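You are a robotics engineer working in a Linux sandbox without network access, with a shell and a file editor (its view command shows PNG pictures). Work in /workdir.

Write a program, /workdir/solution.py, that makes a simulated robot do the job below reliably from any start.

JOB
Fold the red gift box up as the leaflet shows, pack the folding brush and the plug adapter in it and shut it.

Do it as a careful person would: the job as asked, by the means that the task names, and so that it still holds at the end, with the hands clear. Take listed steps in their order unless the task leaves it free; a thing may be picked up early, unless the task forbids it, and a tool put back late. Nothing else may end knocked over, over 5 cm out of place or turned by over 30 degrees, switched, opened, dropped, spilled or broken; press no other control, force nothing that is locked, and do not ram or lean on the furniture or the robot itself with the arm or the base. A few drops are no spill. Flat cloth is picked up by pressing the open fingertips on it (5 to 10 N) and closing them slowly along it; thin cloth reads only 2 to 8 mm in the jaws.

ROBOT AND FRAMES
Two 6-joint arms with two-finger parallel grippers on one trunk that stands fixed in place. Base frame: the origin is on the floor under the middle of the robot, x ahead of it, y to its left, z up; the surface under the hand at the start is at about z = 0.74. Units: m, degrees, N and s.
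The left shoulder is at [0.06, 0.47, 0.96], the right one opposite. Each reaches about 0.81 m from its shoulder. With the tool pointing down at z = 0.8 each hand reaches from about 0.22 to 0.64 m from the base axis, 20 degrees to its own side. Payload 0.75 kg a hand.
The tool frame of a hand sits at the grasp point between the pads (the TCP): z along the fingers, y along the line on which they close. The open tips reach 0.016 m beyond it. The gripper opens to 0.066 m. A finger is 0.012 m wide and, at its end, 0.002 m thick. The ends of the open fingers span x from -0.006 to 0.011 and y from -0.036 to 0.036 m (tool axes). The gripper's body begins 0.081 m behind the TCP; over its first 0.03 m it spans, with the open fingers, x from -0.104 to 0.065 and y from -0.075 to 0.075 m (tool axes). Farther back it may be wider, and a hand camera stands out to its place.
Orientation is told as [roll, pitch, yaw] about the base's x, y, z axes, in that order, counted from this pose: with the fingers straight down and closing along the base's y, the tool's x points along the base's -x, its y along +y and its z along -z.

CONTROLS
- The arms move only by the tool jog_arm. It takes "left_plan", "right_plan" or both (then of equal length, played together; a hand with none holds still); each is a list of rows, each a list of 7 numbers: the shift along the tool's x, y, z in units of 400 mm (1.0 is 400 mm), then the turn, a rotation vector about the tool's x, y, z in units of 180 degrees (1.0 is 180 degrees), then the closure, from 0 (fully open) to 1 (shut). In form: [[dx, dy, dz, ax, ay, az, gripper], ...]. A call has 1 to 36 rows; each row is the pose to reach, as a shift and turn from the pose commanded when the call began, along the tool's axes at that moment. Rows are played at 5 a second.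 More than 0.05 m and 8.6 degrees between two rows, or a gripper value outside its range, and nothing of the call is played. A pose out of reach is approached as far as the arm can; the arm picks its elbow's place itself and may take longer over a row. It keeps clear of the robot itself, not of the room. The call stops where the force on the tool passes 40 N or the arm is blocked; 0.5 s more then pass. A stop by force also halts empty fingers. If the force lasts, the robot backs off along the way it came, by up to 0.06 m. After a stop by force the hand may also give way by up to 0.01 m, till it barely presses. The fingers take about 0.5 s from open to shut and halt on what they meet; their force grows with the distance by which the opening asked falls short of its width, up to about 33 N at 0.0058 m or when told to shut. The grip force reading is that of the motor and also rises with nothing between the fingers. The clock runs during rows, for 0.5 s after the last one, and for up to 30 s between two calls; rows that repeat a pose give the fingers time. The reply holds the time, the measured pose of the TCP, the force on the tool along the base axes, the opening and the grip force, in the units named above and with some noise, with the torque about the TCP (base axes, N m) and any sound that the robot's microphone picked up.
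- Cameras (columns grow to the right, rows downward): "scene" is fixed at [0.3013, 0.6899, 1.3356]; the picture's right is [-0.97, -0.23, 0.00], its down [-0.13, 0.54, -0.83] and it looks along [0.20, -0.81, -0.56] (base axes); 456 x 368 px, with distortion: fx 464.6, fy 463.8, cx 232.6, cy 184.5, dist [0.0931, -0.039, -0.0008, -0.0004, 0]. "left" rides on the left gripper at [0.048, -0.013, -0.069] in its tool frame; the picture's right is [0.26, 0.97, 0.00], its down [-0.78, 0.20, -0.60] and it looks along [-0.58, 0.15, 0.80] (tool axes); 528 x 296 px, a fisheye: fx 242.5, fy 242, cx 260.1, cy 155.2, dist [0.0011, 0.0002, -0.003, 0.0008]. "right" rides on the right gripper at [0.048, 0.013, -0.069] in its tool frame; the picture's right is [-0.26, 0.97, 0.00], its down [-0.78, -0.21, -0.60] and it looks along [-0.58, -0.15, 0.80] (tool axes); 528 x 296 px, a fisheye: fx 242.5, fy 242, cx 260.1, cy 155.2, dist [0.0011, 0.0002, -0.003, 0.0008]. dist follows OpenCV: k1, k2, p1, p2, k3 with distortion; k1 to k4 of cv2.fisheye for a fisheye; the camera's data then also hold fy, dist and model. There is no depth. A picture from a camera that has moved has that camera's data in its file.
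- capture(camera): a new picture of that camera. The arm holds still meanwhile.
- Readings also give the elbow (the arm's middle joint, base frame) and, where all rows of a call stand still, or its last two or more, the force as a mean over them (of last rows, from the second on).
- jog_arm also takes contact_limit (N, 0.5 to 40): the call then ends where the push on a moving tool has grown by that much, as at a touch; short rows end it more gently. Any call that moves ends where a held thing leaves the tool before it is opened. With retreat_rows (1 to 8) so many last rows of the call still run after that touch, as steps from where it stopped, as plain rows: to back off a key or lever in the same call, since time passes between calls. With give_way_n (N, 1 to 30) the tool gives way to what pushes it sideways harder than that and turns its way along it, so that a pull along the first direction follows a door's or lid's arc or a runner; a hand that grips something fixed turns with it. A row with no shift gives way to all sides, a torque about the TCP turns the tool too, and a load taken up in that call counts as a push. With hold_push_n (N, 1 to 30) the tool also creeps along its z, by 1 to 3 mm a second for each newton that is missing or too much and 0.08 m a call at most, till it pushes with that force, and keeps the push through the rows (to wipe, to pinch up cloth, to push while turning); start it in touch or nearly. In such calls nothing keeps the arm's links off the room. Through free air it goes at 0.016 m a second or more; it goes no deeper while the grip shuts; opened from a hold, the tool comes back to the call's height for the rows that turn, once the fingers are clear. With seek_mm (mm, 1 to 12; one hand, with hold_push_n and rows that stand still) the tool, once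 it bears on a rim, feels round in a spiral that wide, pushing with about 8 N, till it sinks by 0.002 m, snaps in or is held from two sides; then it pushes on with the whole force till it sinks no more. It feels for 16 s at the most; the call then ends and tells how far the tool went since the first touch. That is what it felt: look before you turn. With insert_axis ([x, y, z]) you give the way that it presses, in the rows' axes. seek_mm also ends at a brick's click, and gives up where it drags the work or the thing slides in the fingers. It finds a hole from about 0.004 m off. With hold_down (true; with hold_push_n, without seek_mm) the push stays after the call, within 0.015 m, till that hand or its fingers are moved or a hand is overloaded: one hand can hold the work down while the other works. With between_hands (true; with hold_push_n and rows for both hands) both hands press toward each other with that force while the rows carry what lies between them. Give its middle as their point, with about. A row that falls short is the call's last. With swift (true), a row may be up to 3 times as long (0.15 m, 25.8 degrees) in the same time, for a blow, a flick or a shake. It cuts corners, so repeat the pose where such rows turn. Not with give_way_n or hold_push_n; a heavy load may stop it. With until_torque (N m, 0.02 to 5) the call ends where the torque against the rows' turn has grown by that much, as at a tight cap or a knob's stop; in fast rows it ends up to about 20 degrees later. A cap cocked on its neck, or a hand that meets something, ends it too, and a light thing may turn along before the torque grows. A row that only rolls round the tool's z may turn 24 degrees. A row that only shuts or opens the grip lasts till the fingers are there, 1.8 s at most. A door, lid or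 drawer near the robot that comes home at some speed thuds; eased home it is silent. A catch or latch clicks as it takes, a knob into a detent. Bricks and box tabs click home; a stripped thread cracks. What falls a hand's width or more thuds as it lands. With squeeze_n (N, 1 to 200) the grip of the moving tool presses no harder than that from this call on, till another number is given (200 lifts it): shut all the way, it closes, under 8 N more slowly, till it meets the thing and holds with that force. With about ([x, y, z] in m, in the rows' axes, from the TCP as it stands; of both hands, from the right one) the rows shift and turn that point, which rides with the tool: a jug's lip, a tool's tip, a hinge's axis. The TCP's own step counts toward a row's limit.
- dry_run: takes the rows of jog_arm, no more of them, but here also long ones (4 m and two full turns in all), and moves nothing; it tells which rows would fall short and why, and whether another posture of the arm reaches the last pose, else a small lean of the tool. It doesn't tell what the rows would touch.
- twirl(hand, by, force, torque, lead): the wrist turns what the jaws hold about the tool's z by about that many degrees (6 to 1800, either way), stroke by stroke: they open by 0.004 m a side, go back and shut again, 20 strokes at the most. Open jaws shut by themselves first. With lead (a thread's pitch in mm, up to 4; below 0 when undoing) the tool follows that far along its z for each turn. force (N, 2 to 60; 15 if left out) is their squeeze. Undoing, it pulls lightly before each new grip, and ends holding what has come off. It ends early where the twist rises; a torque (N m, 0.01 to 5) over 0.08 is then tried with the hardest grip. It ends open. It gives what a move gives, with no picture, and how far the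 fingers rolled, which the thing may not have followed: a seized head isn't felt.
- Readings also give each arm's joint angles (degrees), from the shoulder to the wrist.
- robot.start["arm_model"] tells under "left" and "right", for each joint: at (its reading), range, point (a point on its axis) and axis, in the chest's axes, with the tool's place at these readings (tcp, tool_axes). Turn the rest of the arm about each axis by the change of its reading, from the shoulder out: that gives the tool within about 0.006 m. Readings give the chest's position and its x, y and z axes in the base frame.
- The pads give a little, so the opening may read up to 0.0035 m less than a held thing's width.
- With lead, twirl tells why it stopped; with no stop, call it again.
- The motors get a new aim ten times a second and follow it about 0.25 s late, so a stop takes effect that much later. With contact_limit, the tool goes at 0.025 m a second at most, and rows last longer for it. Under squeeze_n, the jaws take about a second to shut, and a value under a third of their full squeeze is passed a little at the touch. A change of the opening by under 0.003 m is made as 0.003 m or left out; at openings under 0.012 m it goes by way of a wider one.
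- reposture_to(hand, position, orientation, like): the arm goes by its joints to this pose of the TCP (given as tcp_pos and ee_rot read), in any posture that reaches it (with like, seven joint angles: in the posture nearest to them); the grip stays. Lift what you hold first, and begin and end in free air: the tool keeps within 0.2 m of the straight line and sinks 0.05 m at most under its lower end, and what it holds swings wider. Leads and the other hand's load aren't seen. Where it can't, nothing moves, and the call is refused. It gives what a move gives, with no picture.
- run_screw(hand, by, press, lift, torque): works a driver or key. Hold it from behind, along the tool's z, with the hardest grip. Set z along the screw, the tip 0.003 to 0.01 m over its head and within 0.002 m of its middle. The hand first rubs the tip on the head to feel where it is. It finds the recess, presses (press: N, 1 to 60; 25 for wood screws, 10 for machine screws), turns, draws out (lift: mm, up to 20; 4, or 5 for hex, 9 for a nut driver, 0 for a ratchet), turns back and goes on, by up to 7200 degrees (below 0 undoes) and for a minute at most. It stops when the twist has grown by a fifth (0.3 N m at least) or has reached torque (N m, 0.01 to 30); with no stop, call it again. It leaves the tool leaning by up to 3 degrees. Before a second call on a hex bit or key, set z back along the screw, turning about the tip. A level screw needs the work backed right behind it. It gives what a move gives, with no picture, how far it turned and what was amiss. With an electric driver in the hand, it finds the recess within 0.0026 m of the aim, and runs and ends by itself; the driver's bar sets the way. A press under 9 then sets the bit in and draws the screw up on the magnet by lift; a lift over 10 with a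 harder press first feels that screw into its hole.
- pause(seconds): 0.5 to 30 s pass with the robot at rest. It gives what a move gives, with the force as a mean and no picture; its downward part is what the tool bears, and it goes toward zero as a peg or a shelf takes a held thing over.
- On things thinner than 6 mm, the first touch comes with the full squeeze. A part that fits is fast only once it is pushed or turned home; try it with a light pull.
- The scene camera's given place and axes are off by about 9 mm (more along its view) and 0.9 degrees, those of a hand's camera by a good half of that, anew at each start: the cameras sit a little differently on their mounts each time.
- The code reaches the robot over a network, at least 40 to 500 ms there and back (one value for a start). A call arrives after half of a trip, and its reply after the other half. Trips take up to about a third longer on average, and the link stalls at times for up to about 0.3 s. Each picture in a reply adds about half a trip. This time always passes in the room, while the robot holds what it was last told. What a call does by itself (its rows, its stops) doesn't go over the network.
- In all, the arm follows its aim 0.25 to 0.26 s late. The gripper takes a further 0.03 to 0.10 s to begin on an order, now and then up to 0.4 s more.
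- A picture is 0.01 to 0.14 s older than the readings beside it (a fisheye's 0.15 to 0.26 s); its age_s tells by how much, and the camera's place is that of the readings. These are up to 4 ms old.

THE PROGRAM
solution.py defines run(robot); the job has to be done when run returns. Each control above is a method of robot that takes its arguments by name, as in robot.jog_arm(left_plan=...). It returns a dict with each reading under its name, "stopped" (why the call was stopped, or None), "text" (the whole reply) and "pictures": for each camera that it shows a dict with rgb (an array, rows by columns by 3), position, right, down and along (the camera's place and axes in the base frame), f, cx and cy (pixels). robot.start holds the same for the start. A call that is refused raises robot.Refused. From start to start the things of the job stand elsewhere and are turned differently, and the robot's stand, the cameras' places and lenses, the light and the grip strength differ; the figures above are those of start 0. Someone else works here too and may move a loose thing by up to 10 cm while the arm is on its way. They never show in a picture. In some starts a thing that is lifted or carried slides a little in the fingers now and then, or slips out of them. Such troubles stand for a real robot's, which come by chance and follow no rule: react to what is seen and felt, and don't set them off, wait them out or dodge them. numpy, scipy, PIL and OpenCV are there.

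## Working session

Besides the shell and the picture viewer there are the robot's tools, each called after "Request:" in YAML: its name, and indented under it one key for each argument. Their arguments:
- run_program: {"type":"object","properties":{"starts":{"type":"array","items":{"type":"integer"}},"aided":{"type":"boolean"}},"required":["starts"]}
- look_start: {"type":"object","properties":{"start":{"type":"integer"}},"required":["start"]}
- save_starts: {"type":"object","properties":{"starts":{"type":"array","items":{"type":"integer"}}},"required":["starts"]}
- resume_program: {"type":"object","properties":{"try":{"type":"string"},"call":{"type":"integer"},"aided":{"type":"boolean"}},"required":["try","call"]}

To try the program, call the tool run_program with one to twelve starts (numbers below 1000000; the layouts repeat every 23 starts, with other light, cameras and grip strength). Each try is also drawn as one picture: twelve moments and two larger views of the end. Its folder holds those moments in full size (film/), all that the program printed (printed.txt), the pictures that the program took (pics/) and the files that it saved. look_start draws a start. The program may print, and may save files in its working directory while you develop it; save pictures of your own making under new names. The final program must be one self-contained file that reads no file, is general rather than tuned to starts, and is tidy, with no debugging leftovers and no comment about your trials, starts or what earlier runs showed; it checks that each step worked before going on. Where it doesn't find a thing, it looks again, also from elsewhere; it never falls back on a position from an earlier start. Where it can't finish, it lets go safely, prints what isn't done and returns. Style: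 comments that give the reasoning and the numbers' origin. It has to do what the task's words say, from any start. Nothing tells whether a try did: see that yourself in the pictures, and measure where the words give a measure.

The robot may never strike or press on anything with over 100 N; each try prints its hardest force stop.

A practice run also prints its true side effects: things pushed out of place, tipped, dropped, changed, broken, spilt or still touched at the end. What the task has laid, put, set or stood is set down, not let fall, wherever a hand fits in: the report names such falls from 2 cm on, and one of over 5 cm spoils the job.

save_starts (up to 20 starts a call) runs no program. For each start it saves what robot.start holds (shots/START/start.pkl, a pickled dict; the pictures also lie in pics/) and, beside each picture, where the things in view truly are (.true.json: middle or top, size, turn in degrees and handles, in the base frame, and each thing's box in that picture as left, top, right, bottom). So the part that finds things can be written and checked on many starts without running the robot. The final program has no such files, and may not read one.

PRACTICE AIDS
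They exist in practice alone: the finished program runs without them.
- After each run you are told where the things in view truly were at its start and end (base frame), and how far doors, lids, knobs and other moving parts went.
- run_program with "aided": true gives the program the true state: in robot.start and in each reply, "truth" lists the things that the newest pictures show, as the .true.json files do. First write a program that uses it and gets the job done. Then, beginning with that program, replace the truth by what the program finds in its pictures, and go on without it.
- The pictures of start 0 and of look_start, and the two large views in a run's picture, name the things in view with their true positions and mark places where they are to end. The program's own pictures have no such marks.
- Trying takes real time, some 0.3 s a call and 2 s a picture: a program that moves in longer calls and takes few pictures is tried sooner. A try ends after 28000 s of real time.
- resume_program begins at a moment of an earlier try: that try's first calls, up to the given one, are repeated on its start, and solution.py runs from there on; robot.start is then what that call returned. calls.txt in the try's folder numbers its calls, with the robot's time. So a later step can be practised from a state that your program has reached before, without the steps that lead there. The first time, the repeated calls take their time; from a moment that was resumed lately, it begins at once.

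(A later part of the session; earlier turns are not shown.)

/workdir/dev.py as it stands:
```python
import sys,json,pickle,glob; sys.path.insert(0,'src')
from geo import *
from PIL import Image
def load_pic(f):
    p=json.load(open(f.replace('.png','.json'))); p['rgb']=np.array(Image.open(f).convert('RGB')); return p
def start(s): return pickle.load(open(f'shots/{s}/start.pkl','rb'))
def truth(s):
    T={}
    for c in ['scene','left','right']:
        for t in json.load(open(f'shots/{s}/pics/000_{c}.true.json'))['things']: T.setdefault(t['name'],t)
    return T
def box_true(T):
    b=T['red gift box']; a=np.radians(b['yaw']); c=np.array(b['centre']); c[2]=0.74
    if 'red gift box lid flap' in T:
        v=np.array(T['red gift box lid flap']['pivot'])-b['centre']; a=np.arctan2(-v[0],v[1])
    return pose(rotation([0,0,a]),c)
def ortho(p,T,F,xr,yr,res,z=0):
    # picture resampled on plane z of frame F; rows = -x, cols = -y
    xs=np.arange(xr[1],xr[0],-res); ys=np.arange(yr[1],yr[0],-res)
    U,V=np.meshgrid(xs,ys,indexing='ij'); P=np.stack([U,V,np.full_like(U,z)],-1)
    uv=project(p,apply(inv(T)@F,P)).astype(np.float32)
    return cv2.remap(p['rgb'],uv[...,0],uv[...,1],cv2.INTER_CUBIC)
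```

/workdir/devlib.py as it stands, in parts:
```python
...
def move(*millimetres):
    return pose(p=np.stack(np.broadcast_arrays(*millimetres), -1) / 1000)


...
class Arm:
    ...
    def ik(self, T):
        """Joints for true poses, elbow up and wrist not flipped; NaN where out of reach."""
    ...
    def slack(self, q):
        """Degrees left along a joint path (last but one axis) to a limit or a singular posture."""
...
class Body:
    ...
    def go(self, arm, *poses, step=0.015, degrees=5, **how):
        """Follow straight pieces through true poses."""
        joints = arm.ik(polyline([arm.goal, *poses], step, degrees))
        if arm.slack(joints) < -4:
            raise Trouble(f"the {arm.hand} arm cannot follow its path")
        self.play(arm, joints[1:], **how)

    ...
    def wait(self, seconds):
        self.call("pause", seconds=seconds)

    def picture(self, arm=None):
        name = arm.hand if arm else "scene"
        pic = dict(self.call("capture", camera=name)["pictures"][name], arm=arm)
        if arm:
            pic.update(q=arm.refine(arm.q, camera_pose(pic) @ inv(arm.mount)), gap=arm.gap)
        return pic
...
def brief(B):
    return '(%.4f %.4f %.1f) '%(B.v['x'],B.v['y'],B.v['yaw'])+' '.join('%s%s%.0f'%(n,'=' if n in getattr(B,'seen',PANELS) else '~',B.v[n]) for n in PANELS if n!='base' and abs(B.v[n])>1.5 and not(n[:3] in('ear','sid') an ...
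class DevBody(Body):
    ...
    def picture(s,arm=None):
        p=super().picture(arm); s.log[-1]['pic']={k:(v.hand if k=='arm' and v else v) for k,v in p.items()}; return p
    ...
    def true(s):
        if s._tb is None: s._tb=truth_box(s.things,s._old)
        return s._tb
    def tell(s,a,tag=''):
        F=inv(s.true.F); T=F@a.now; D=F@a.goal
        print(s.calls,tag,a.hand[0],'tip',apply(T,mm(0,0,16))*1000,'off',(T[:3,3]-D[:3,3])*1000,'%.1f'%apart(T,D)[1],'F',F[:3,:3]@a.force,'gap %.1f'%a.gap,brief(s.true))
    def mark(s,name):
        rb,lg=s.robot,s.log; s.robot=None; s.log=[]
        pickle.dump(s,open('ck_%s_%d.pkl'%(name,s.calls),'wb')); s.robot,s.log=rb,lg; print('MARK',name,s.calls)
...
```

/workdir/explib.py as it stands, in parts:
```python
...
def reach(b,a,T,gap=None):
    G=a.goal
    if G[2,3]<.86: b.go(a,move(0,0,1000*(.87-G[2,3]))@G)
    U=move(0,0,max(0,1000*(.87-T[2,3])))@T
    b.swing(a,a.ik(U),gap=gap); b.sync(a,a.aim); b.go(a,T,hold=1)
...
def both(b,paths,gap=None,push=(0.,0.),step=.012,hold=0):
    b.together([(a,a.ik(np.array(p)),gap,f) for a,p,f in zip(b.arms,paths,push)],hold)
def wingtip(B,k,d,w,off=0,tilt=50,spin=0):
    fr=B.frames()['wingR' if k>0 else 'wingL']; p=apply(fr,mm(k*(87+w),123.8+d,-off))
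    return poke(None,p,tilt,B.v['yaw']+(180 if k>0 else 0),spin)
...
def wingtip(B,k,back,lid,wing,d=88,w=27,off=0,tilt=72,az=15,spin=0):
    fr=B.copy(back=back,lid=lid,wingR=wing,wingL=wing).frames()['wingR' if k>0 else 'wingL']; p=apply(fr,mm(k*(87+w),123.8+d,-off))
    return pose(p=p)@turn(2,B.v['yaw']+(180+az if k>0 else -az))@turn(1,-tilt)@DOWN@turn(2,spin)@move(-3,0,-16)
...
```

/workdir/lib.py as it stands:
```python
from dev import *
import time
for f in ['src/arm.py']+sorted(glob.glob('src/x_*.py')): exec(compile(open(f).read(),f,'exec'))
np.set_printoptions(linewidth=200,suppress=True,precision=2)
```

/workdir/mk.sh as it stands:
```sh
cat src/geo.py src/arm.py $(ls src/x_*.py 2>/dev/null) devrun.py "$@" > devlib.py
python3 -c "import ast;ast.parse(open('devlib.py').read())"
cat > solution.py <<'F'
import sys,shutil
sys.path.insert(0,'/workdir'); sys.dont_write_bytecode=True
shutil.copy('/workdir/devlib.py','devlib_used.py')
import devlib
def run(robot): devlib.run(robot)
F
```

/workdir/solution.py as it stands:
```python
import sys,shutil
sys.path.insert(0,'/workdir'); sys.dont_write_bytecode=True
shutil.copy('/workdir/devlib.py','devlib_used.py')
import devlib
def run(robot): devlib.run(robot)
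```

Request:
resume_program:
  try: "056_start8"
  call: 467
  aided: true

```text
start 8: the program ran to its end; ended at 1186 s after 39 calls; force stops 0; side effects: none; picture: runs/057_start8/film.png
truly, at the start (base frame, m): red gift box middle [0.355, -0.144, 0.741], turned 2.0 degrees; folding brush middle [0.575, -0.019, 0.75], turned 47.0 degrees; red gift box inside top [0.355, -0.142, 0.743], turned 2.0 degrees; plug adapter middle [0.59, -0.214, 0.751], turned -128.0 degrees; red gift box lid middle [0.348, 0.041, 0.741], turned to -0.0 degrees (shut 90.0, open 0.0); red gift box back wall middle [0.352, -0.049, 0.741], turned to -0.0 degrees (shut 90.0, open 0.0); red gift box lid flap middle [0.344, 0.126, 0.741], turned to -0.0 degrees (shut 90.0, open 0.0); red gift box right lid wing middle [0.456, 0.049, 0.741], turned to 0.0 degrees (shut 90.0, open 0.0); red gift box left lid wing middle [0.24, 0.04, 0.741], turned to 0.0 degrees (shut 90.0, open 0.0); red gift box right back ear middle [0.472, -0.047, 0.741], turned to 0.0 degrees (shut 90.0, open 0.0); red gift box left back ear middle [0.232, -0.056, 0.741], turned to 0.0 degrees (shut 90.0, open 0.0); short finger middle [0.465, 0.195, 0.76], turned -90.0 degrees; red gift box inner wall middle [0.362, -0.302, 0.741], turned to -0.0 degrees (shut 90.0, open 0.0); red gift box wall top middle [0.361, -0.271, 0.741], turned to -0.0 degrees (shut 90.0, open 0.0); red gift box front wall middle [0.359, -0.239, 0.741], turned to -0.0 degrees (shut 90.0, open 0.0); red gift box right side middle [0.475, -0.139, 0.741], turned to -0.0 degrees (shut 90.0, open 0.0)
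truly, at the end (base frame, m): red gift box middle [0.37, -0.017, 0.741], turned 89.0 degrees; folding brush middle [0.342, -0.022, 0.753], turned -91.0 degrees; red gift box inside top [0.368, -0.017, 0.743], turned 89.0 degrees; plug adapter middle [0.389, 0.02, 0.754], turned 179.0 degrees; red gift box left lid wing middle [0.269, -0.11, 0.825], turned to 67.7 degrees (shut 90.0, open 0.0); long finger middle [0.465, 0.245, 0.766], turned -90.0 degrees; short finger middle [0.465, 0.195, 0.76], turned -90.0 degrees; red gift box right lid wing middle [0.273, 0.079, 0.825], turned to 69.5 degrees (shut 90.0, open 0.0); short finger middle [0.515, 0.245, 0.76], turned -90.0 degrees; diffuser bowl middle [0.565, 0.37, 0.796], turned -90.0 degrees; red gift box left side middle [0.368, -0.109, 0.77], turned to 89.8 degrees (shut 90.0, open 0.0); long finger middle [0.515, 0.195, 0.766], turned -90.0 degrees; red gift box lid flap middle [0.273, -0.015, 0.897], turned to 53.6 degrees (shut 90.0, open 0.0); red gift box left back ear middle [0.304, -0.078, 0.77], turned to 87.8 degrees (shut 90.0, open 0.0); short finger middle [0.565, 0.245, 0.76], turned -90.0 degrees; red gift box right side middle [0.371, 0.074, 0.77], turned to 90.4 degrees (shut 90.0, open 0.0)
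truly, parts that move: red gift box lid turns from 90 (shut) to 0 (open) degrees: -0 at the start, -0.3 to 123.2 on the way, 72 at the end; red gift box back wall turns from 90 (shut) to 0 (open) degrees: -0 at the start, -0 to 90.4 on the way, 19.8 at the end; red gift box lid flap turns from 90 (shut) to 0 (open) degrees: -0 at the start, -5.6 to 91.1 on the way, 53.6 at the end; red gift box right lid wing turns from 90 (shut) to 0 (open) degrees: 0 at the start, 0 to 69.6 on the way, 69.5 at the end; red gift box left lid wing turns from 90 (shut) to 0 (open) degrees: 0 at the start, 0 to 67.8 on the way, 67.7 at the end; red gift box right back ear turns from 90 (shut) to 0 (open) degrees: 0 at the start, 0 to 90 on the way, 88.2 at the end; red gift box left back ear turns from 90 (shut) to 0 (open) degrees: 0 at the start, 0 to 90 on the way, 87.8 at the end; red gift box inner wall turns from 90 (shut) to 0 (open) degrees: -0 at the start, -0 to 98.6 on the way, 97.7 at the end
best [(30.120335386465605, {'spin': -1}), (29.72325395869653, {'spin': 1})]
473 clamped r tip [  2.4 -61.5  40.9] off [ 0.8  0.4 -1. ] 0.4 F [-3.  -2.6  3.4] gap 22.8 (0.3342 -0.0534 8.5) front=90 rim=81 inner=98 back=40 flap=52 wingR=70 wingL=68
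best [(19.442553492387667, {'spin': 1}), (-99.0, {'spin': -1})]
477 (65, 0, 57.2) l tip [  3.1 142.1 171.7] off [ 0.1  0.8 -0.8] 0.2 F [-2.1  4.  -0.2] gap 26.4 (0.3343 -0.0531 8.5) front=90 rim=81 inner=98 back=64 lid=2 flap=52 wingR=70 wingL=68
478 (88, 0, 57.2) l tip [  2.9  65.6 184.4] off [0.3 0.4 0.2] 0.2 F [-3.6  5.4  0. ] gap 26.4 (0.3346 -0.0529 8.5) front=90 rim=81 inner=98 back=85 lid=5 flap=52 wingR=70 wingL=68
479 (88, 20, 57.2) l tip [  3.2  25.3 172.2] off [ 0.6 -0.3  0.4] 0.2 F [-2.1  6.   0.9] gap 26.6 (0.3347 -0.0528 8.6) front=90 rim=81 inner=98 back=90 lid=17 flap=56 wingR=70 wingL=68
480 (80, 27, 85) l tip [  3.5  33.2 168.3] off [ 0.9 -0.4  1.7] 0.5 F [-2.2  5.   5.2] gap 27.1 (0.3347 -0.0528 8.6) front=90 rim=81 inner=98 back=89 lid=16 flap=88 wingR=70 wingL=68
481 (65, 43, 118) l tip [  3.1  49.8 141.5] off [ 0.6  3.3 -8.7] 1.2 F [-2.7  5.6  1.6] gap 26.6 (0.3347 -0.0527 8.5) front=90 rim=81 inner=98 back=41 lid=78 flap=78 wingR=70 wingL=68
482 (45, 72, 118) l tip [  3.4  53.6 119.3] off [  0.9   4.5 -11.4] 1.6 F [ 0.5 -1.4  4.5] gap 26.6 (0.3347 -0.0526 8.6) front=90 rim=81 inner=98 back=20 lid=103 flap=77 wingR=70 wingL=68
483 (25, 98, 118) l tip [ 3.5 56.2 98.7] off [ 0.9  3.9 -9.6] 1.3 F [-0.1 -4.   5.5] gap 26.9 (0.3346 -0.0526 8.7) front=90 rim=81 inner=98 lid=123 flap=77 wingR=70 wingL=68
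484 held l tip [ 3.6 56.3 97.8] off [  0.8   4.4 -10.5] 1.3 F [ 0.9 -3.2  5.3] gap 26.9 (0.3345 -0.0523 8.8) front=90 rim=81 inner=98 lid=123 flap=80 wingR=70 wingL=68
487 off l tip [  3.9 110.5 188.2] off [ 0.8 -0.4  1.4] 0.1 F [ 2.9 -5.2 -2.2] gap 26.4 (0.3345 -0.0521 8.8) front=90 rim=81 inner=98 back=22 lid=73 flap=54 wingR=70 wingL=68
(0.3349 -0.0522 8.8) front=90 rim=81 inner=98 back~22 lid=73 flap=54 wingR=70 wingL~68
MARK lid 494
best [(42.25981814223489, {'spin': -1}), (39.08510572880326, {'spin': 1})]
501 carried r tip [  0.9 -63.8  24.7] off [-0.4 -0.1 -0.3] 0.3 F [-9.8  8.2  0.9] gap 9.1 (0.3694 -0.0171 88.9) front=90 rim=82 inner=99 back=20 lid=72 flap=54 wingR=70 wingL=68
MARK turned 506
```

```bash
cd /workdir; cat > exp2.py <<'E'
def body(b,resumed):
    L,R=b.arms
    B=b.true; print(brief(B)); q0=(B.v['back'],B.v['lid']); sp={}; w0=68
    def P(k,*q,**v): return wingtip(B,k,*q,tilt=55,az=0,**v)
    for a,k in((L,1),(R,-1)):
        T=P(k,*q0,w0,off=20); print(a.slack(a.ik(np.array([T,P(k,*q0,100),P(k,90,70,100)]))))
        reach(b,a,move(0,0,30)@T,0); b.go(a,T)
    both(b,[[P(k,*q0,w0,off=o) for o in(14,8,3)]+[P(k,*q0,x) for x in np.linspace(w0,100,7)] for k in(1,-1)],hold=1); b.picture(); b.tell(L,'in'); b.tell(R,'in')
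    if b.true.v['wingR']<80: return
    keys=[q0,(45,70),(60,72),(70,72),(80,70),(88,70)]
    for k0,k1 in zip(keys,keys[1:]):
        both(b,[[P(k,*q,100) for q in np.linspace(k0,k1,7)[1:]] for k in(1,-1)],hold=1); b.picture(); b.tell(L,str(k1))
    b.wait(5); b.mark('wingsin')
    both(b,[[move(0,s*10,0)@a.goal,move(0,s*25,10)@a.goal,move(0,s*60,40)@a.goal] for a,s in((L,1),(R,-1))],hold=3); b.picture(); b.tell(L,'released')
    b.wait(10); b.picture(); b.tell(a,'later'); b.mark('free')
E
sh mk.sh explib.py exp2.py; cp runs/057_start8/ck_turned_506.pkl resume.pkl
```

```text
(no output)
```

Request:
resume_program:
  try: "057_start8"
  call: 506
  aided: true

```text
start 8: the program ran to its end; ended at 1204 s after 10 calls; force stops 0; side effects: gift box lid is still touched; gift box right dust is still touched; picture: runs/058_start8/film.png
truly, at the start (base frame, m): red gift box middle [0.355, -0.144, 0.741], turned 2.0 degrees; folding brush middle [0.575, -0.019, 0.75], turned 47.0 degrees; red gift box inside top [0.355, -0.142, 0.743], turned 2.0 degrees; plug adapter middle [0.59, -0.214, 0.751], turned -128.0 degrees; red gift box lid middle [0.348, 0.041, 0.741], turned to -0.0 degrees (shut 90.0, open 0.0); red gift box back wall middle [0.352, -0.049, 0.741], turned to -0.0 degrees (shut 90.0, open 0.0); red gift box lid flap middle [0.344, 0.126, 0.741], turned to -0.0 degrees (shut 90.0, open 0.0); red gift box right lid wing middle [0.456, 0.049, 0.741], turned to 0.0 degrees (shut 90.0, open 0.0); red gift box left lid wing middle [0.24, 0.04, 0.741], turned to 0.0 degrees (shut 90.0, open 0.0); red gift box right back ear middle [0.472, -0.047, 0.741], turned to 0.0 degrees (shut 90.0, open 0.0); red gift box left back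 ear middle [0.232, -0.056, 0.741], turned to 0.0 degrees (shut 90.0, open 0.0); short finger middle [0.465, 0.195, 0.76], turned -90.0 degrees; red gift box inner wall middle [0.362, -0.302, 0.741], turned to -0.0 degrees (shut 90.0, open 0.0); red gift box wall top middle [0.361, -0.271, 0.741], turned to -0.0 degrees (shut 90.0, open 0.0); red gift box front wall middle [0.359, -0.239, 0.741], turned to -0.0 degrees (shut 90.0, open 0.0); red gift box right side middle [0.475, -0.139, 0.741], turned to -0.0 degrees (shut 90.0, open 0.0)
truly, at the end (base frame, m): red gift box middle [0.372, -0.016, 0.741], turned 90.0 degrees; folding brush middle [0.344, -0.022, 0.753], turned -90.0 degrees; red gift box inside top [0.37, -0.016, 0.743], turned 90.0 degrees; plug adapter middle [0.391, 0.021, 0.754], turned 180.0 degrees; red gift box left lid wing middle [0.296, -0.111, 0.822], turned to 67.8 degrees (shut 90.0, open 0.0); red gift box right lid wing middle [0.297, 0.078, 0.822], turned to 69.6 degrees (shut 90.0, open 0.0); red gift box left back ear middle [0.307, -0.078, 0.77], turned to 87.8 degrees (shut 90.0, open 0.0); red gift box lid middle [0.277, -0.016, 0.826], turned to 82.9 degrees (shut 90.0, open 0.0); red gift box lid flap middle [0.322, -0.016, 0.89], turned to 53.5 degrees (shut 90.0, open 0.0); red gift box right side middle [0.373, 0.075, 0.77], turned to 90.4 degrees (shut 90.0, open 0.0); red gift box left side middle [0.372, -0.108, 0.77], turned to 89.8 degrees (shut 90.0, open 0.0); red gift box back wall middle [0.28, -0.016, 0.755], turned to 27.9 degrees (shut 90.0, open 0.0); red gift box wall top middle [0.436, -0.017, 0.799], turned to 81.5 degrees (shut 90.0, open 0.0); red gift box inner wall middle [0.432, -0.017, 0.771], turned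 to 97.7 degrees (shut 90.0, open 0.0); red gift box front wall middle [0.439, -0.017, 0.77], turned to 89.6 degrees (shut 90.0, open 0.0); short finger middle [0.465, 0.195, 0.76], turned -90.0 degrees
truly, parts that move: red gift box lid turns from 90 (shut) to 0 (open) degrees: -0 at the start, -0.3 to 123.2 on the way, 82.9 at the end; red gift box back wall turns from 90 (shut) to 0 (open) degrees: -0 at the start, -0 to 90.4 on the way, 27.9 at the end; red gift box lid flap turns from 90 (shut) to 0 (open) degrees: -0 at the start, -0 to 88.3 on the way, 53.5 at the end; red gift box right lid wing turns from 90 (shut) to 0 (open) degrees: 0 at the start, 0 to 69.6 on the way, 69.6 at the end; red gift box left lid wing turns from 90 (shut) to 0 (open) degrees: 0 at the start, 0 to 67.8 on the way, 67.8 at the end; red gift box right back ear turns from 90 (shut) to 0 (open) degrees: 0 at the start, 0 to 90 on the way, 88.2 at the end; red gift box left back ear turns from 90 (shut) to 0 (open) degrees: 0 at the start, 0 to 90 on the way, 87.8 at the end; red gift box inner wall turns from 90 (shut) to 0 (open) degrees: -0 at the start, -0 to 98.6 on the way, 97.7 at the end
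(0.3697 -0.0174 89.1) front~90 rim~82 inner~99 back~20 lid~72 flap=54 wingR=70 wingL=68
30.76148581678259
27.97210631669467
516 in l tip [ 88.7  87.6 106.2] off [ 6.6 -4.4 -4.1] 1.3 F [11.7  5.   1.2] gap 0.0 (0.3723 -0.0165 89.6) front=90 rim=82 inner=98 back=28 lid=83 flap=54 wingR=70 wingL=68
516 in r tip [-90.   89.1 106.1] off [-7.7 -4.4 -4.2] 1.1 F [-12.    3.3   1.7] gap 0.0 (0.3723 -0.0165 89.6) front=90 rim=82 inner=98 back=28 lid=83 flap=54 wingR=70 wingL=68
```

```bash
cd /workdir && ls && wc -l src/*.py explib.py exp2.py devrun.py lib.py dev.py && cat mk.sh && cat src/geo.py src/arm.py
```

```text
cal1.pkl
cal5.pkl
cal6.pkl
dev.py
devlib.py
devrun.py
exp2.py
exp3.py
exp_wings.py
explib.py
lib.py
mk.sh
mont.py
old
pics
resume.pkl
runs
shots
solution.py
src
start0
t.py
v
  216 src/arm.py
  119 src/geo.py
  114 src/x_1box.py
    8 src/x_2ops.py
   19 src/x_3shape.py
  284 explib.py
   15 exp2.py
   54 devrun.py
    4 lib.py
   22 dev.py
  855 total
cat src/geo.py src/arm.py $(ls src/x_*.py 2>/dev/null) devrun.py "$@" > devlib.py
python3 -c "import ast;ast.parse(open('devlib.py').read())"
cat > solution.py <<'F'
import sys,shutil
sys.path.insert(0,'/workdir'); sys.dont_write_bytecode=True
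shutil.copy('/workdir/devlib.py','devlib_used.py')
import devlib
def run(robot): devlib.run(robot)
F
import cv2
import numpy as np
from scipy.optimize import least_squares
from scipy.spatial.transform import Rotation

# ---------------------------------------------------------------- geometry
# Poses are 4x4 matrices in metres; most helpers also take stacks of them.

X, Y, Z = np.eye(3)
TABLE = 0.74


def mm(*values):
    return np.array(values, float) / 1000


def unit(v):
    return np.asarray(v, float) / np.linalg.norm(v, axis=-1, keepdims=True)


def pose(R=np.eye(3), p=(0, 0, 0)):
    R, p = np.asarray(R, float), np.asarray(p, float)
    T = np.zeros(np.broadcast_shapes(R.shape[:-2], p.shape[:-1]) + (4, 4))
    T[..., :3, :3], T[..., :3, 3], T[..., 3, 3] = R, p, 1
    return T


def rotation(v):
    return cv2.Rodrigues(np.asarray(v, float))[0]


def rotvec(R):
    return Rotation.from_matrix(R).as_rotvec()


def about(axis, radians):
    """Turn about coordinate axis 0, 1 or 2."""
    c, s = np.cos(radians), np.sin(radians)
    i, j = (axis + 1) % 3, (axis + 2) % 3
    T = np.zeros(np.shape(c) + (4, 4))
    T[..., axis, axis] = T[..., 3, 3] = 1
    T[..., i, i], T[..., j, j], T[..., j, i], T[..., i, j] = c, c, s, -s
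    return T


def turn(axis, degrees):
    return about(axis, np.radians(degrees))


def move(*millimetres):
    return pose(p=np.stack(np.broadcast_arrays(*millimetres), -1) / 1000)


def twist(v):
    return pose(rotation(v[:3]), v[3:6])


def inv(T):
    Rt = np.swapaxes(T[..., :3, :3], -1, -2)
    return pose(Rt, -(Rt @ T[..., :3, 3:])[..., 0])


def apply(T, points):
    points = np.asarray(points, float)
    moved = points @ np.swapaxes(T[..., :3, :3], -1, -2)
    return moved + (T[..., None, :3, 3] if points.ndim > 1 else T[..., :3, 3])


def between(A, B, t):
    R = A[:3, :3] @ rotation(t * rotvec(A[:3, :3].T @ B[:3, :3]))
    return pose(R, A[:3, 3] + t * (B[:3, 3] - A[:3, 3]))


def apart(A, B):
    """Distance (m) and angle (degrees) between two poses."""
    cos = (np.sum(A[:3, :3] * B[:3, :3]) - 1) / 2
    return np.linalg.norm(B[:3, 3] - A[:3, 3]), np.degrees(np.arccos(np.clip(cos, -1, 1)))


def polyline(poses, step, degrees):
    """The poses, with straight pieces filled in between them."""
    out = [poses[0]]
    for A, B in zip(poses, poses[1:]):
        d, a = apart(A, B)
        n = int(max(1, np.ceil(d / step), np.ceil(a / degrees)))
        out += [between(A, B, k / n) for k in range(1, n + 1)]
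    return np.array(out)


def wrap(degrees):
    return (degrees + 180) % 360 - 180


def camera_pose(pic):
    u, _, vt = np.linalg.svd(np.array([pic["right"], pic["down"], pic["along"]], float).T)
    return pose(u @ vt, pic["position"])


def project(pic, points):
    """Pixels of points given in the camera's frame."""
    k = pic["dist"]
    x, y, z = np.moveaxis(np.asarray(points, float), -1, 0)
    if pic["model"] == "fisheye":
        r = np.hypot(x, y) + 1e-12
        t = np.minimum(np.arctan2(r, z), 1.7)
        d = t * np.polyval([k[3], k[2], k[1], k[0], 1], t * t) / r
        u, v = x * d, y * d
    else:
        x, y = x / np.maximum(z, 1e-3), y / np.maximum(z, 1e-3)
        r2 = np.minimum(x * x + y * y, 1.5)
        d = np.polyval([k[4], k[1], k[0], 1], r2)
        u = x * d + 2 * k[2] * x * y + k[3] * (r2 + 2 * x * x)
        v = y * d + k[2] * (r2 + 2 * y * y) + 2 * k[3] * x * y
    return np.stack([pic["f"] * u + pic["cx"], pic["fy"] * v + pic["cy"]], -1)


def sample(image, uv):
    uv = uv.astype(np.float32)
    return cv2.remap(image, uv[..., 0], uv[..., 1], cv2.INTER_LINEAR, borderMode=cv2.BORDER_REPLICATE)


# -------------------------------------------------------------------- arms

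class Trouble(Exception):
    """A step did not go as planned."""


DOWN = turn(1, 180)
LINKS = 0.3059, 0.3, 0.2          # upper arm, forearm, wrist to TCP (arm_model)
KINK = np.radians(11.31)          # the upper arm's bend: its angle less the shoulder's reading
LIMITS = np.radians([[-175, -92.7, -9.3, -175, -105, -175], [175, 81.3, 166.7, 175, 126, 175]])
STIFFNESS = np.degrees([0.9, 4.6, 4.0, 0.6, 0.65, 0.18])  # N m / rad, from pressing on the table
JOINTS = [0, 1, 3, 4, 5, 6]       # of the seven readings; the third never moves


class Arm:
    """Kinematics and servo model of one arm.

    `err` holds what the readings don't know: the base's turn and shift (6), the joints'
    zero errors (6) and the camera's mount (6). Poses that include it are called true.
    """

    def __init__(self, hand, start):
        self.hand = hand
        self.mirror = np.array([-1, 1, 1, -1, 1, -1]) if hand == "left" else np.ones(6)
        self.kink = np.array([0, KINK, -KINK, 0, 0, 0])
        self.shoulder = np.add(start["arm_model"][hand]["point"][1], start["chest position"])
        self.err = np.zeros(18)
        self.update(start)
        self.mount = inv(self.read) @ camera_pose(start["pictures"][hand])
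        self.command = self.read      # the pose last commanded
        self.aim = self.q             # the joints that command is to give
        self.sense = np.zeros(6)      # the way each joint last moved
        self.closure = 0.0

    def update(self, reply):
        R = Rotation.from_euler("xyz", reply[self.hand + "_ee_rot"], degrees=True).as_matrix()
        self.read = pose(R, reply[self.hand + "_tcp_pos"]) @ DOWN
        q = np.radians(reply[self.hand + "_joint angles"])[JOINTS] * self.mirror + self.kink
        self.q = self.refine(q, self.read)
        self.gap = 1000 * reply[self.hand + "_finger_gap"]
        self.force = np.array(reply.get(self.hand + "_mean force", reply[self.hand + "_force"]))

    def chain(self, q, err):
        """Frames after each joint, and the tool's."""
        q = np.asarray(q) + err[6:12]
        T, frames = pose(p=self.shoulder) @ twist(err), []
        for i, (axis, length) in enumerate(zip((2, 1, 1, 2, 1, 2), (0, 0, LINKS[0], LINKS[1], 0, 0))):
            T = T @ pose(p=length * Z) @ about(axis, q[..., i])
            frames.append(T)
        return frames + [T @ pose(p=LINKS[2] * Z)]

    def fk(self, q, err=None):
        return self.chain(q, self.err if err is None else err)[-1]

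    def nominal(self, q):
        return self.fk(q, np.zeros(18))

    def axes(self, q):
        """Origins and axes of the joints, and the tool's pose."""
        frames = self.chain(q, np.zeros(18))
        axes = [T[:3, k] for T, k in zip(frames, (2, 1, 1, 2, 1, 2))]
        return np.array(frames)[:6, :3, 3], np.array(axes), frames[-1]

    def refine(self, q, read):
        """The joint readings are rounded to 0.1 degrees; the pose reading is finer."""
        at, axes, T = self.axes(q)
        J = np.vstack([np.cross(axes, T[:3, 3] - at).T, 0.1 * axes.T])
        e = np.r_[read[:3, 3] - T[:3, 3], 0.1 * rotvec(read[:3, :3] @ T[:3, :3].T)]
        return q + np.linalg.solve(J.T @ J + 1e-4 * np.eye(6), J.T @ e)

    def ik(self, T):
        """Joints for true poses, elbow up and wrist not flipped; NaN where out of reach."""
        T = inv(pose(p=self.shoulder) @ twist(self.err)) @ T
        x, y, z = np.moveaxis(T[..., :3, 3] - LINKS[2] * T[..., :3, 2], -1, 0)
        a, b = LINKS[:2]
        cos = (x * x + y * y + z * z - a * a - b * b) / (2 * a * b)
        bend = np.arccos(np.where(np.abs(cos) < 1, cos, np.nan))
        waist = np.arctan2(y, x)
        lift = np.arctan2(np.hypot(x, y), z) - np.arctan2(b * np.sin(bend), a + b * np.cos(bend))
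        M = about(1, -lift - bend) @ about(2, -waist) @ T
        wrist = [np.arctan2(M[..., 1, 2], M[..., 0, 2]), np.arccos(np.clip(M[..., 2, 2], -1, 1)),
                 np.arctan2(M[..., 2, 1], -M[..., 2, 0])]
        return np.stack([waist, lift, bend] + wrist, -1) - self.err[6:12]

    def slack(self, q):
        """Degrees left along a joint path (last but one axis) to a limit or a singular posture."""
        room = np.degrees(np.minimum(q - LIMITS[0], LIMITS[1] - q))
        room[..., 1] *= 2         # a degree at the shoulder is worth more than one at the wrist
        room[..., 2] = np.minimum(room[..., 2], np.degrees(q[..., 2]) - 15)
        room[..., 4] = np.minimum(room[..., 4], np.degrees(q[..., 4]) - 8)
        jump = np.abs(np.diff(q, axis=-2)).max((-1, -2), initial=0) > 2.2
        return np.where(jump, -99, np.nan_to_num(room, nan=-99).min((-1, -2)))

    @property
    def now(self):
        return self.fk(self.q)

    @property
    def goal(self):
        return self.fk(self.aim)

    def camera(self, q, err=None):
        err = self.err if err is None else err
        return self.fk(q, err) @ self.mount @ twist(err[12:])

    def lead(self, q, push):
        """The command that brings the soft joints to q and has them push with that force (N).

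        Each joint sags under the links' weight and trails its command by a friction band;
        masses and bands were fitted to free moves.
        """
        at, axes, T = self.axes(q)
        weight = np.zeros(6)
        for mass, centre, n in ((0.8, (at[1] + at[2]) / 2, 2), (0.75, (at[2] + at[4]) / 2, 4),
                                (0.75, apply(T, mm(-15, 0, -120)), 6), (0.1, apply(T, mm(0, 0, -148)), 5)):
            weight[:n] += np.sum(axes[:n] * np.cross(centre - at[:n], -9.81 * mass * Z), 1)
        sag = np.radians([0, 0.158, 0.18, 0.65, 0.45, 0]) * weight
        band = np.radians([0.26, 0.13 + 0.08 * abs(weight[1]), 0.45, 0.12, 0.09, 0.22])
        self.sense = np.clip(self.sense + (q - self.aim) / np.radians(0.08), -1, 1)
        self.aim = q
        return q - sag + self.sense * band + np.cross(axes, T[:3, 3] - at) @ push / STIFFNESS


def closure_for(gap):
    return float(np.clip(1 - gap / 66, 0, 1))


class Body:
    """Plays paths of true poses on the robot and takes pictures."""

    def __init__(self, robot):
        self.robot = robot
        self.arms = [Arm(hand, robot.start) for hand in ("left", "right")]
        self.reply = robot.start

    def call(self, control, **arguments):
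        try:
            reply = getattr(self.robot, control)(**arguments)
        except self.robot.Refused as refusal:
            raise Trouble(f"{control} was refused: {refusal}")
        if "left_tcp_pos" in reply:
            self.reply = reply
            for arm in self.arms:
                arm.update(reply)
        return reply

    def sync(self, arm, q):
        """Go to joints q close by. Rows are relative to the last command; this makes it known exactly."""
        q = arm.lead(q, np.zeros(3))
        T = arm.nominal(q)
        like = np.zeros(7)
        like[JOINTS] = np.degrees((q - arm.kink) * arm.mirror)
        angles = Rotation.from_matrix((T @ DOWN)[:3, :3]).as_euler("xyz", degrees=True)
        self.call("reposture_to", hand=arm.hand, position=T[:3, 3].tolist(), orientation=angles.tolist(),
                  like=like.tolist())
        arm.command = T

    def play(self, arm, joints, gap=None, push=0.0, hold=0, **options):
        self.together([(arm, joints, gap, push)], hold, **options)

    def together(self, tracks, hold=0, **options):
        """Play equally long tracks (arm, joints, gaps in mm, push in N: downward or a vector)."""
        arms, paths = [track[0] for track in tracks], []
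        for arm, joints, gap, push in tracks:
            gaps = np.broadcast_to(66 * (1 - arm.closure) if gap is None else gap, len(joints))
            push = -push * Z if np.isscalar(push) else push
            paths.append([(arm.nominal(arm.lead(q, push)), closure_for(g)) for q, g in zip(joints, gaps)])
        rows, last = [], [arm.command for arm in arms]
        for goals in zip(*paths):
            n = max(len(polyline([A, B], 0.048, 8.3)) - 1 for A, (B, _) in zip(last, goals))
            rows += [[(between(A, B, k / n), c) for A, (B, c) in zip(last, goals)] for k in range(1, n + 1)]
            last = [B for B, _ in goals]
        rows += rows[-1:] * hold
        for i in range(0, len(rows), 36):
            plans = {arm.hand + "_plan": [] for arm in arms}
            for row in rows[i:i + 36]:
                for arm, (T, closure) in zip(arms, row):
                    D = inv(arm.command) @ T
                    plans[arm.hand + "_plan"].append([*D[:3, 3] / 0.4, *rotvec(D[:3, :3]) / np.pi, closure])
            reply = self.call("jog_arm", **{k: np.array(v).tolist() for k, v in plans.items()}, **options)
            stopped = reply["stopped"]
            for arm, (T, closure) in zip(arms, row):
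                arm.command, arm.closure = T, closure
                if stopped:
                    arm.command, arm.aim = arm.read, arm.q
            if stopped:
                raise Trouble(f"the arm was stopped: {reply['stopped']}")

    def go(self, arm, *poses, step=0.015, degrees=5, **how):
        """Follow straight pieces through true poses."""
        joints = arm.ik(polyline([arm.goal, *poses], step, degrees))
        if arm.slack(joints) < -4:
            raise Trouble(f"the {arm.hand} arm cannot follow its path")
        self.play(arm, joints[1:], **how)

    def swing(self, arm, q, **how):
        """Go to q along a straight line in joint space."""
        dense = np.linspace(arm.aim, q, int(np.abs(q - arm.aim).max() / 0.015) + 2)
        poses, keep = arm.fk(dense), [0]
        for i in range(1, len(dense)):
            d, a = apart(poses[keep[-1]], poses[i])
            if d > 0.03 or a > 6.5:
                keep.append(i)
        self.play(arm, np.vstack([dense[keep[1:]], q]), **how)

    def wait(self, seconds):
        self.call("pause", seconds=seconds)

    def picture(self, arm=None):
        name = arm.hand if arm else "scene"
        pic = dict(self.call("capture", camera=name)["pictures"][name], arm=arm)
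        if arm:
            pic.update(q=arm.refine(arm.q, camera_pose(pic) @ inv(arm.mount)), gap=arm.gap)
        return pic
```

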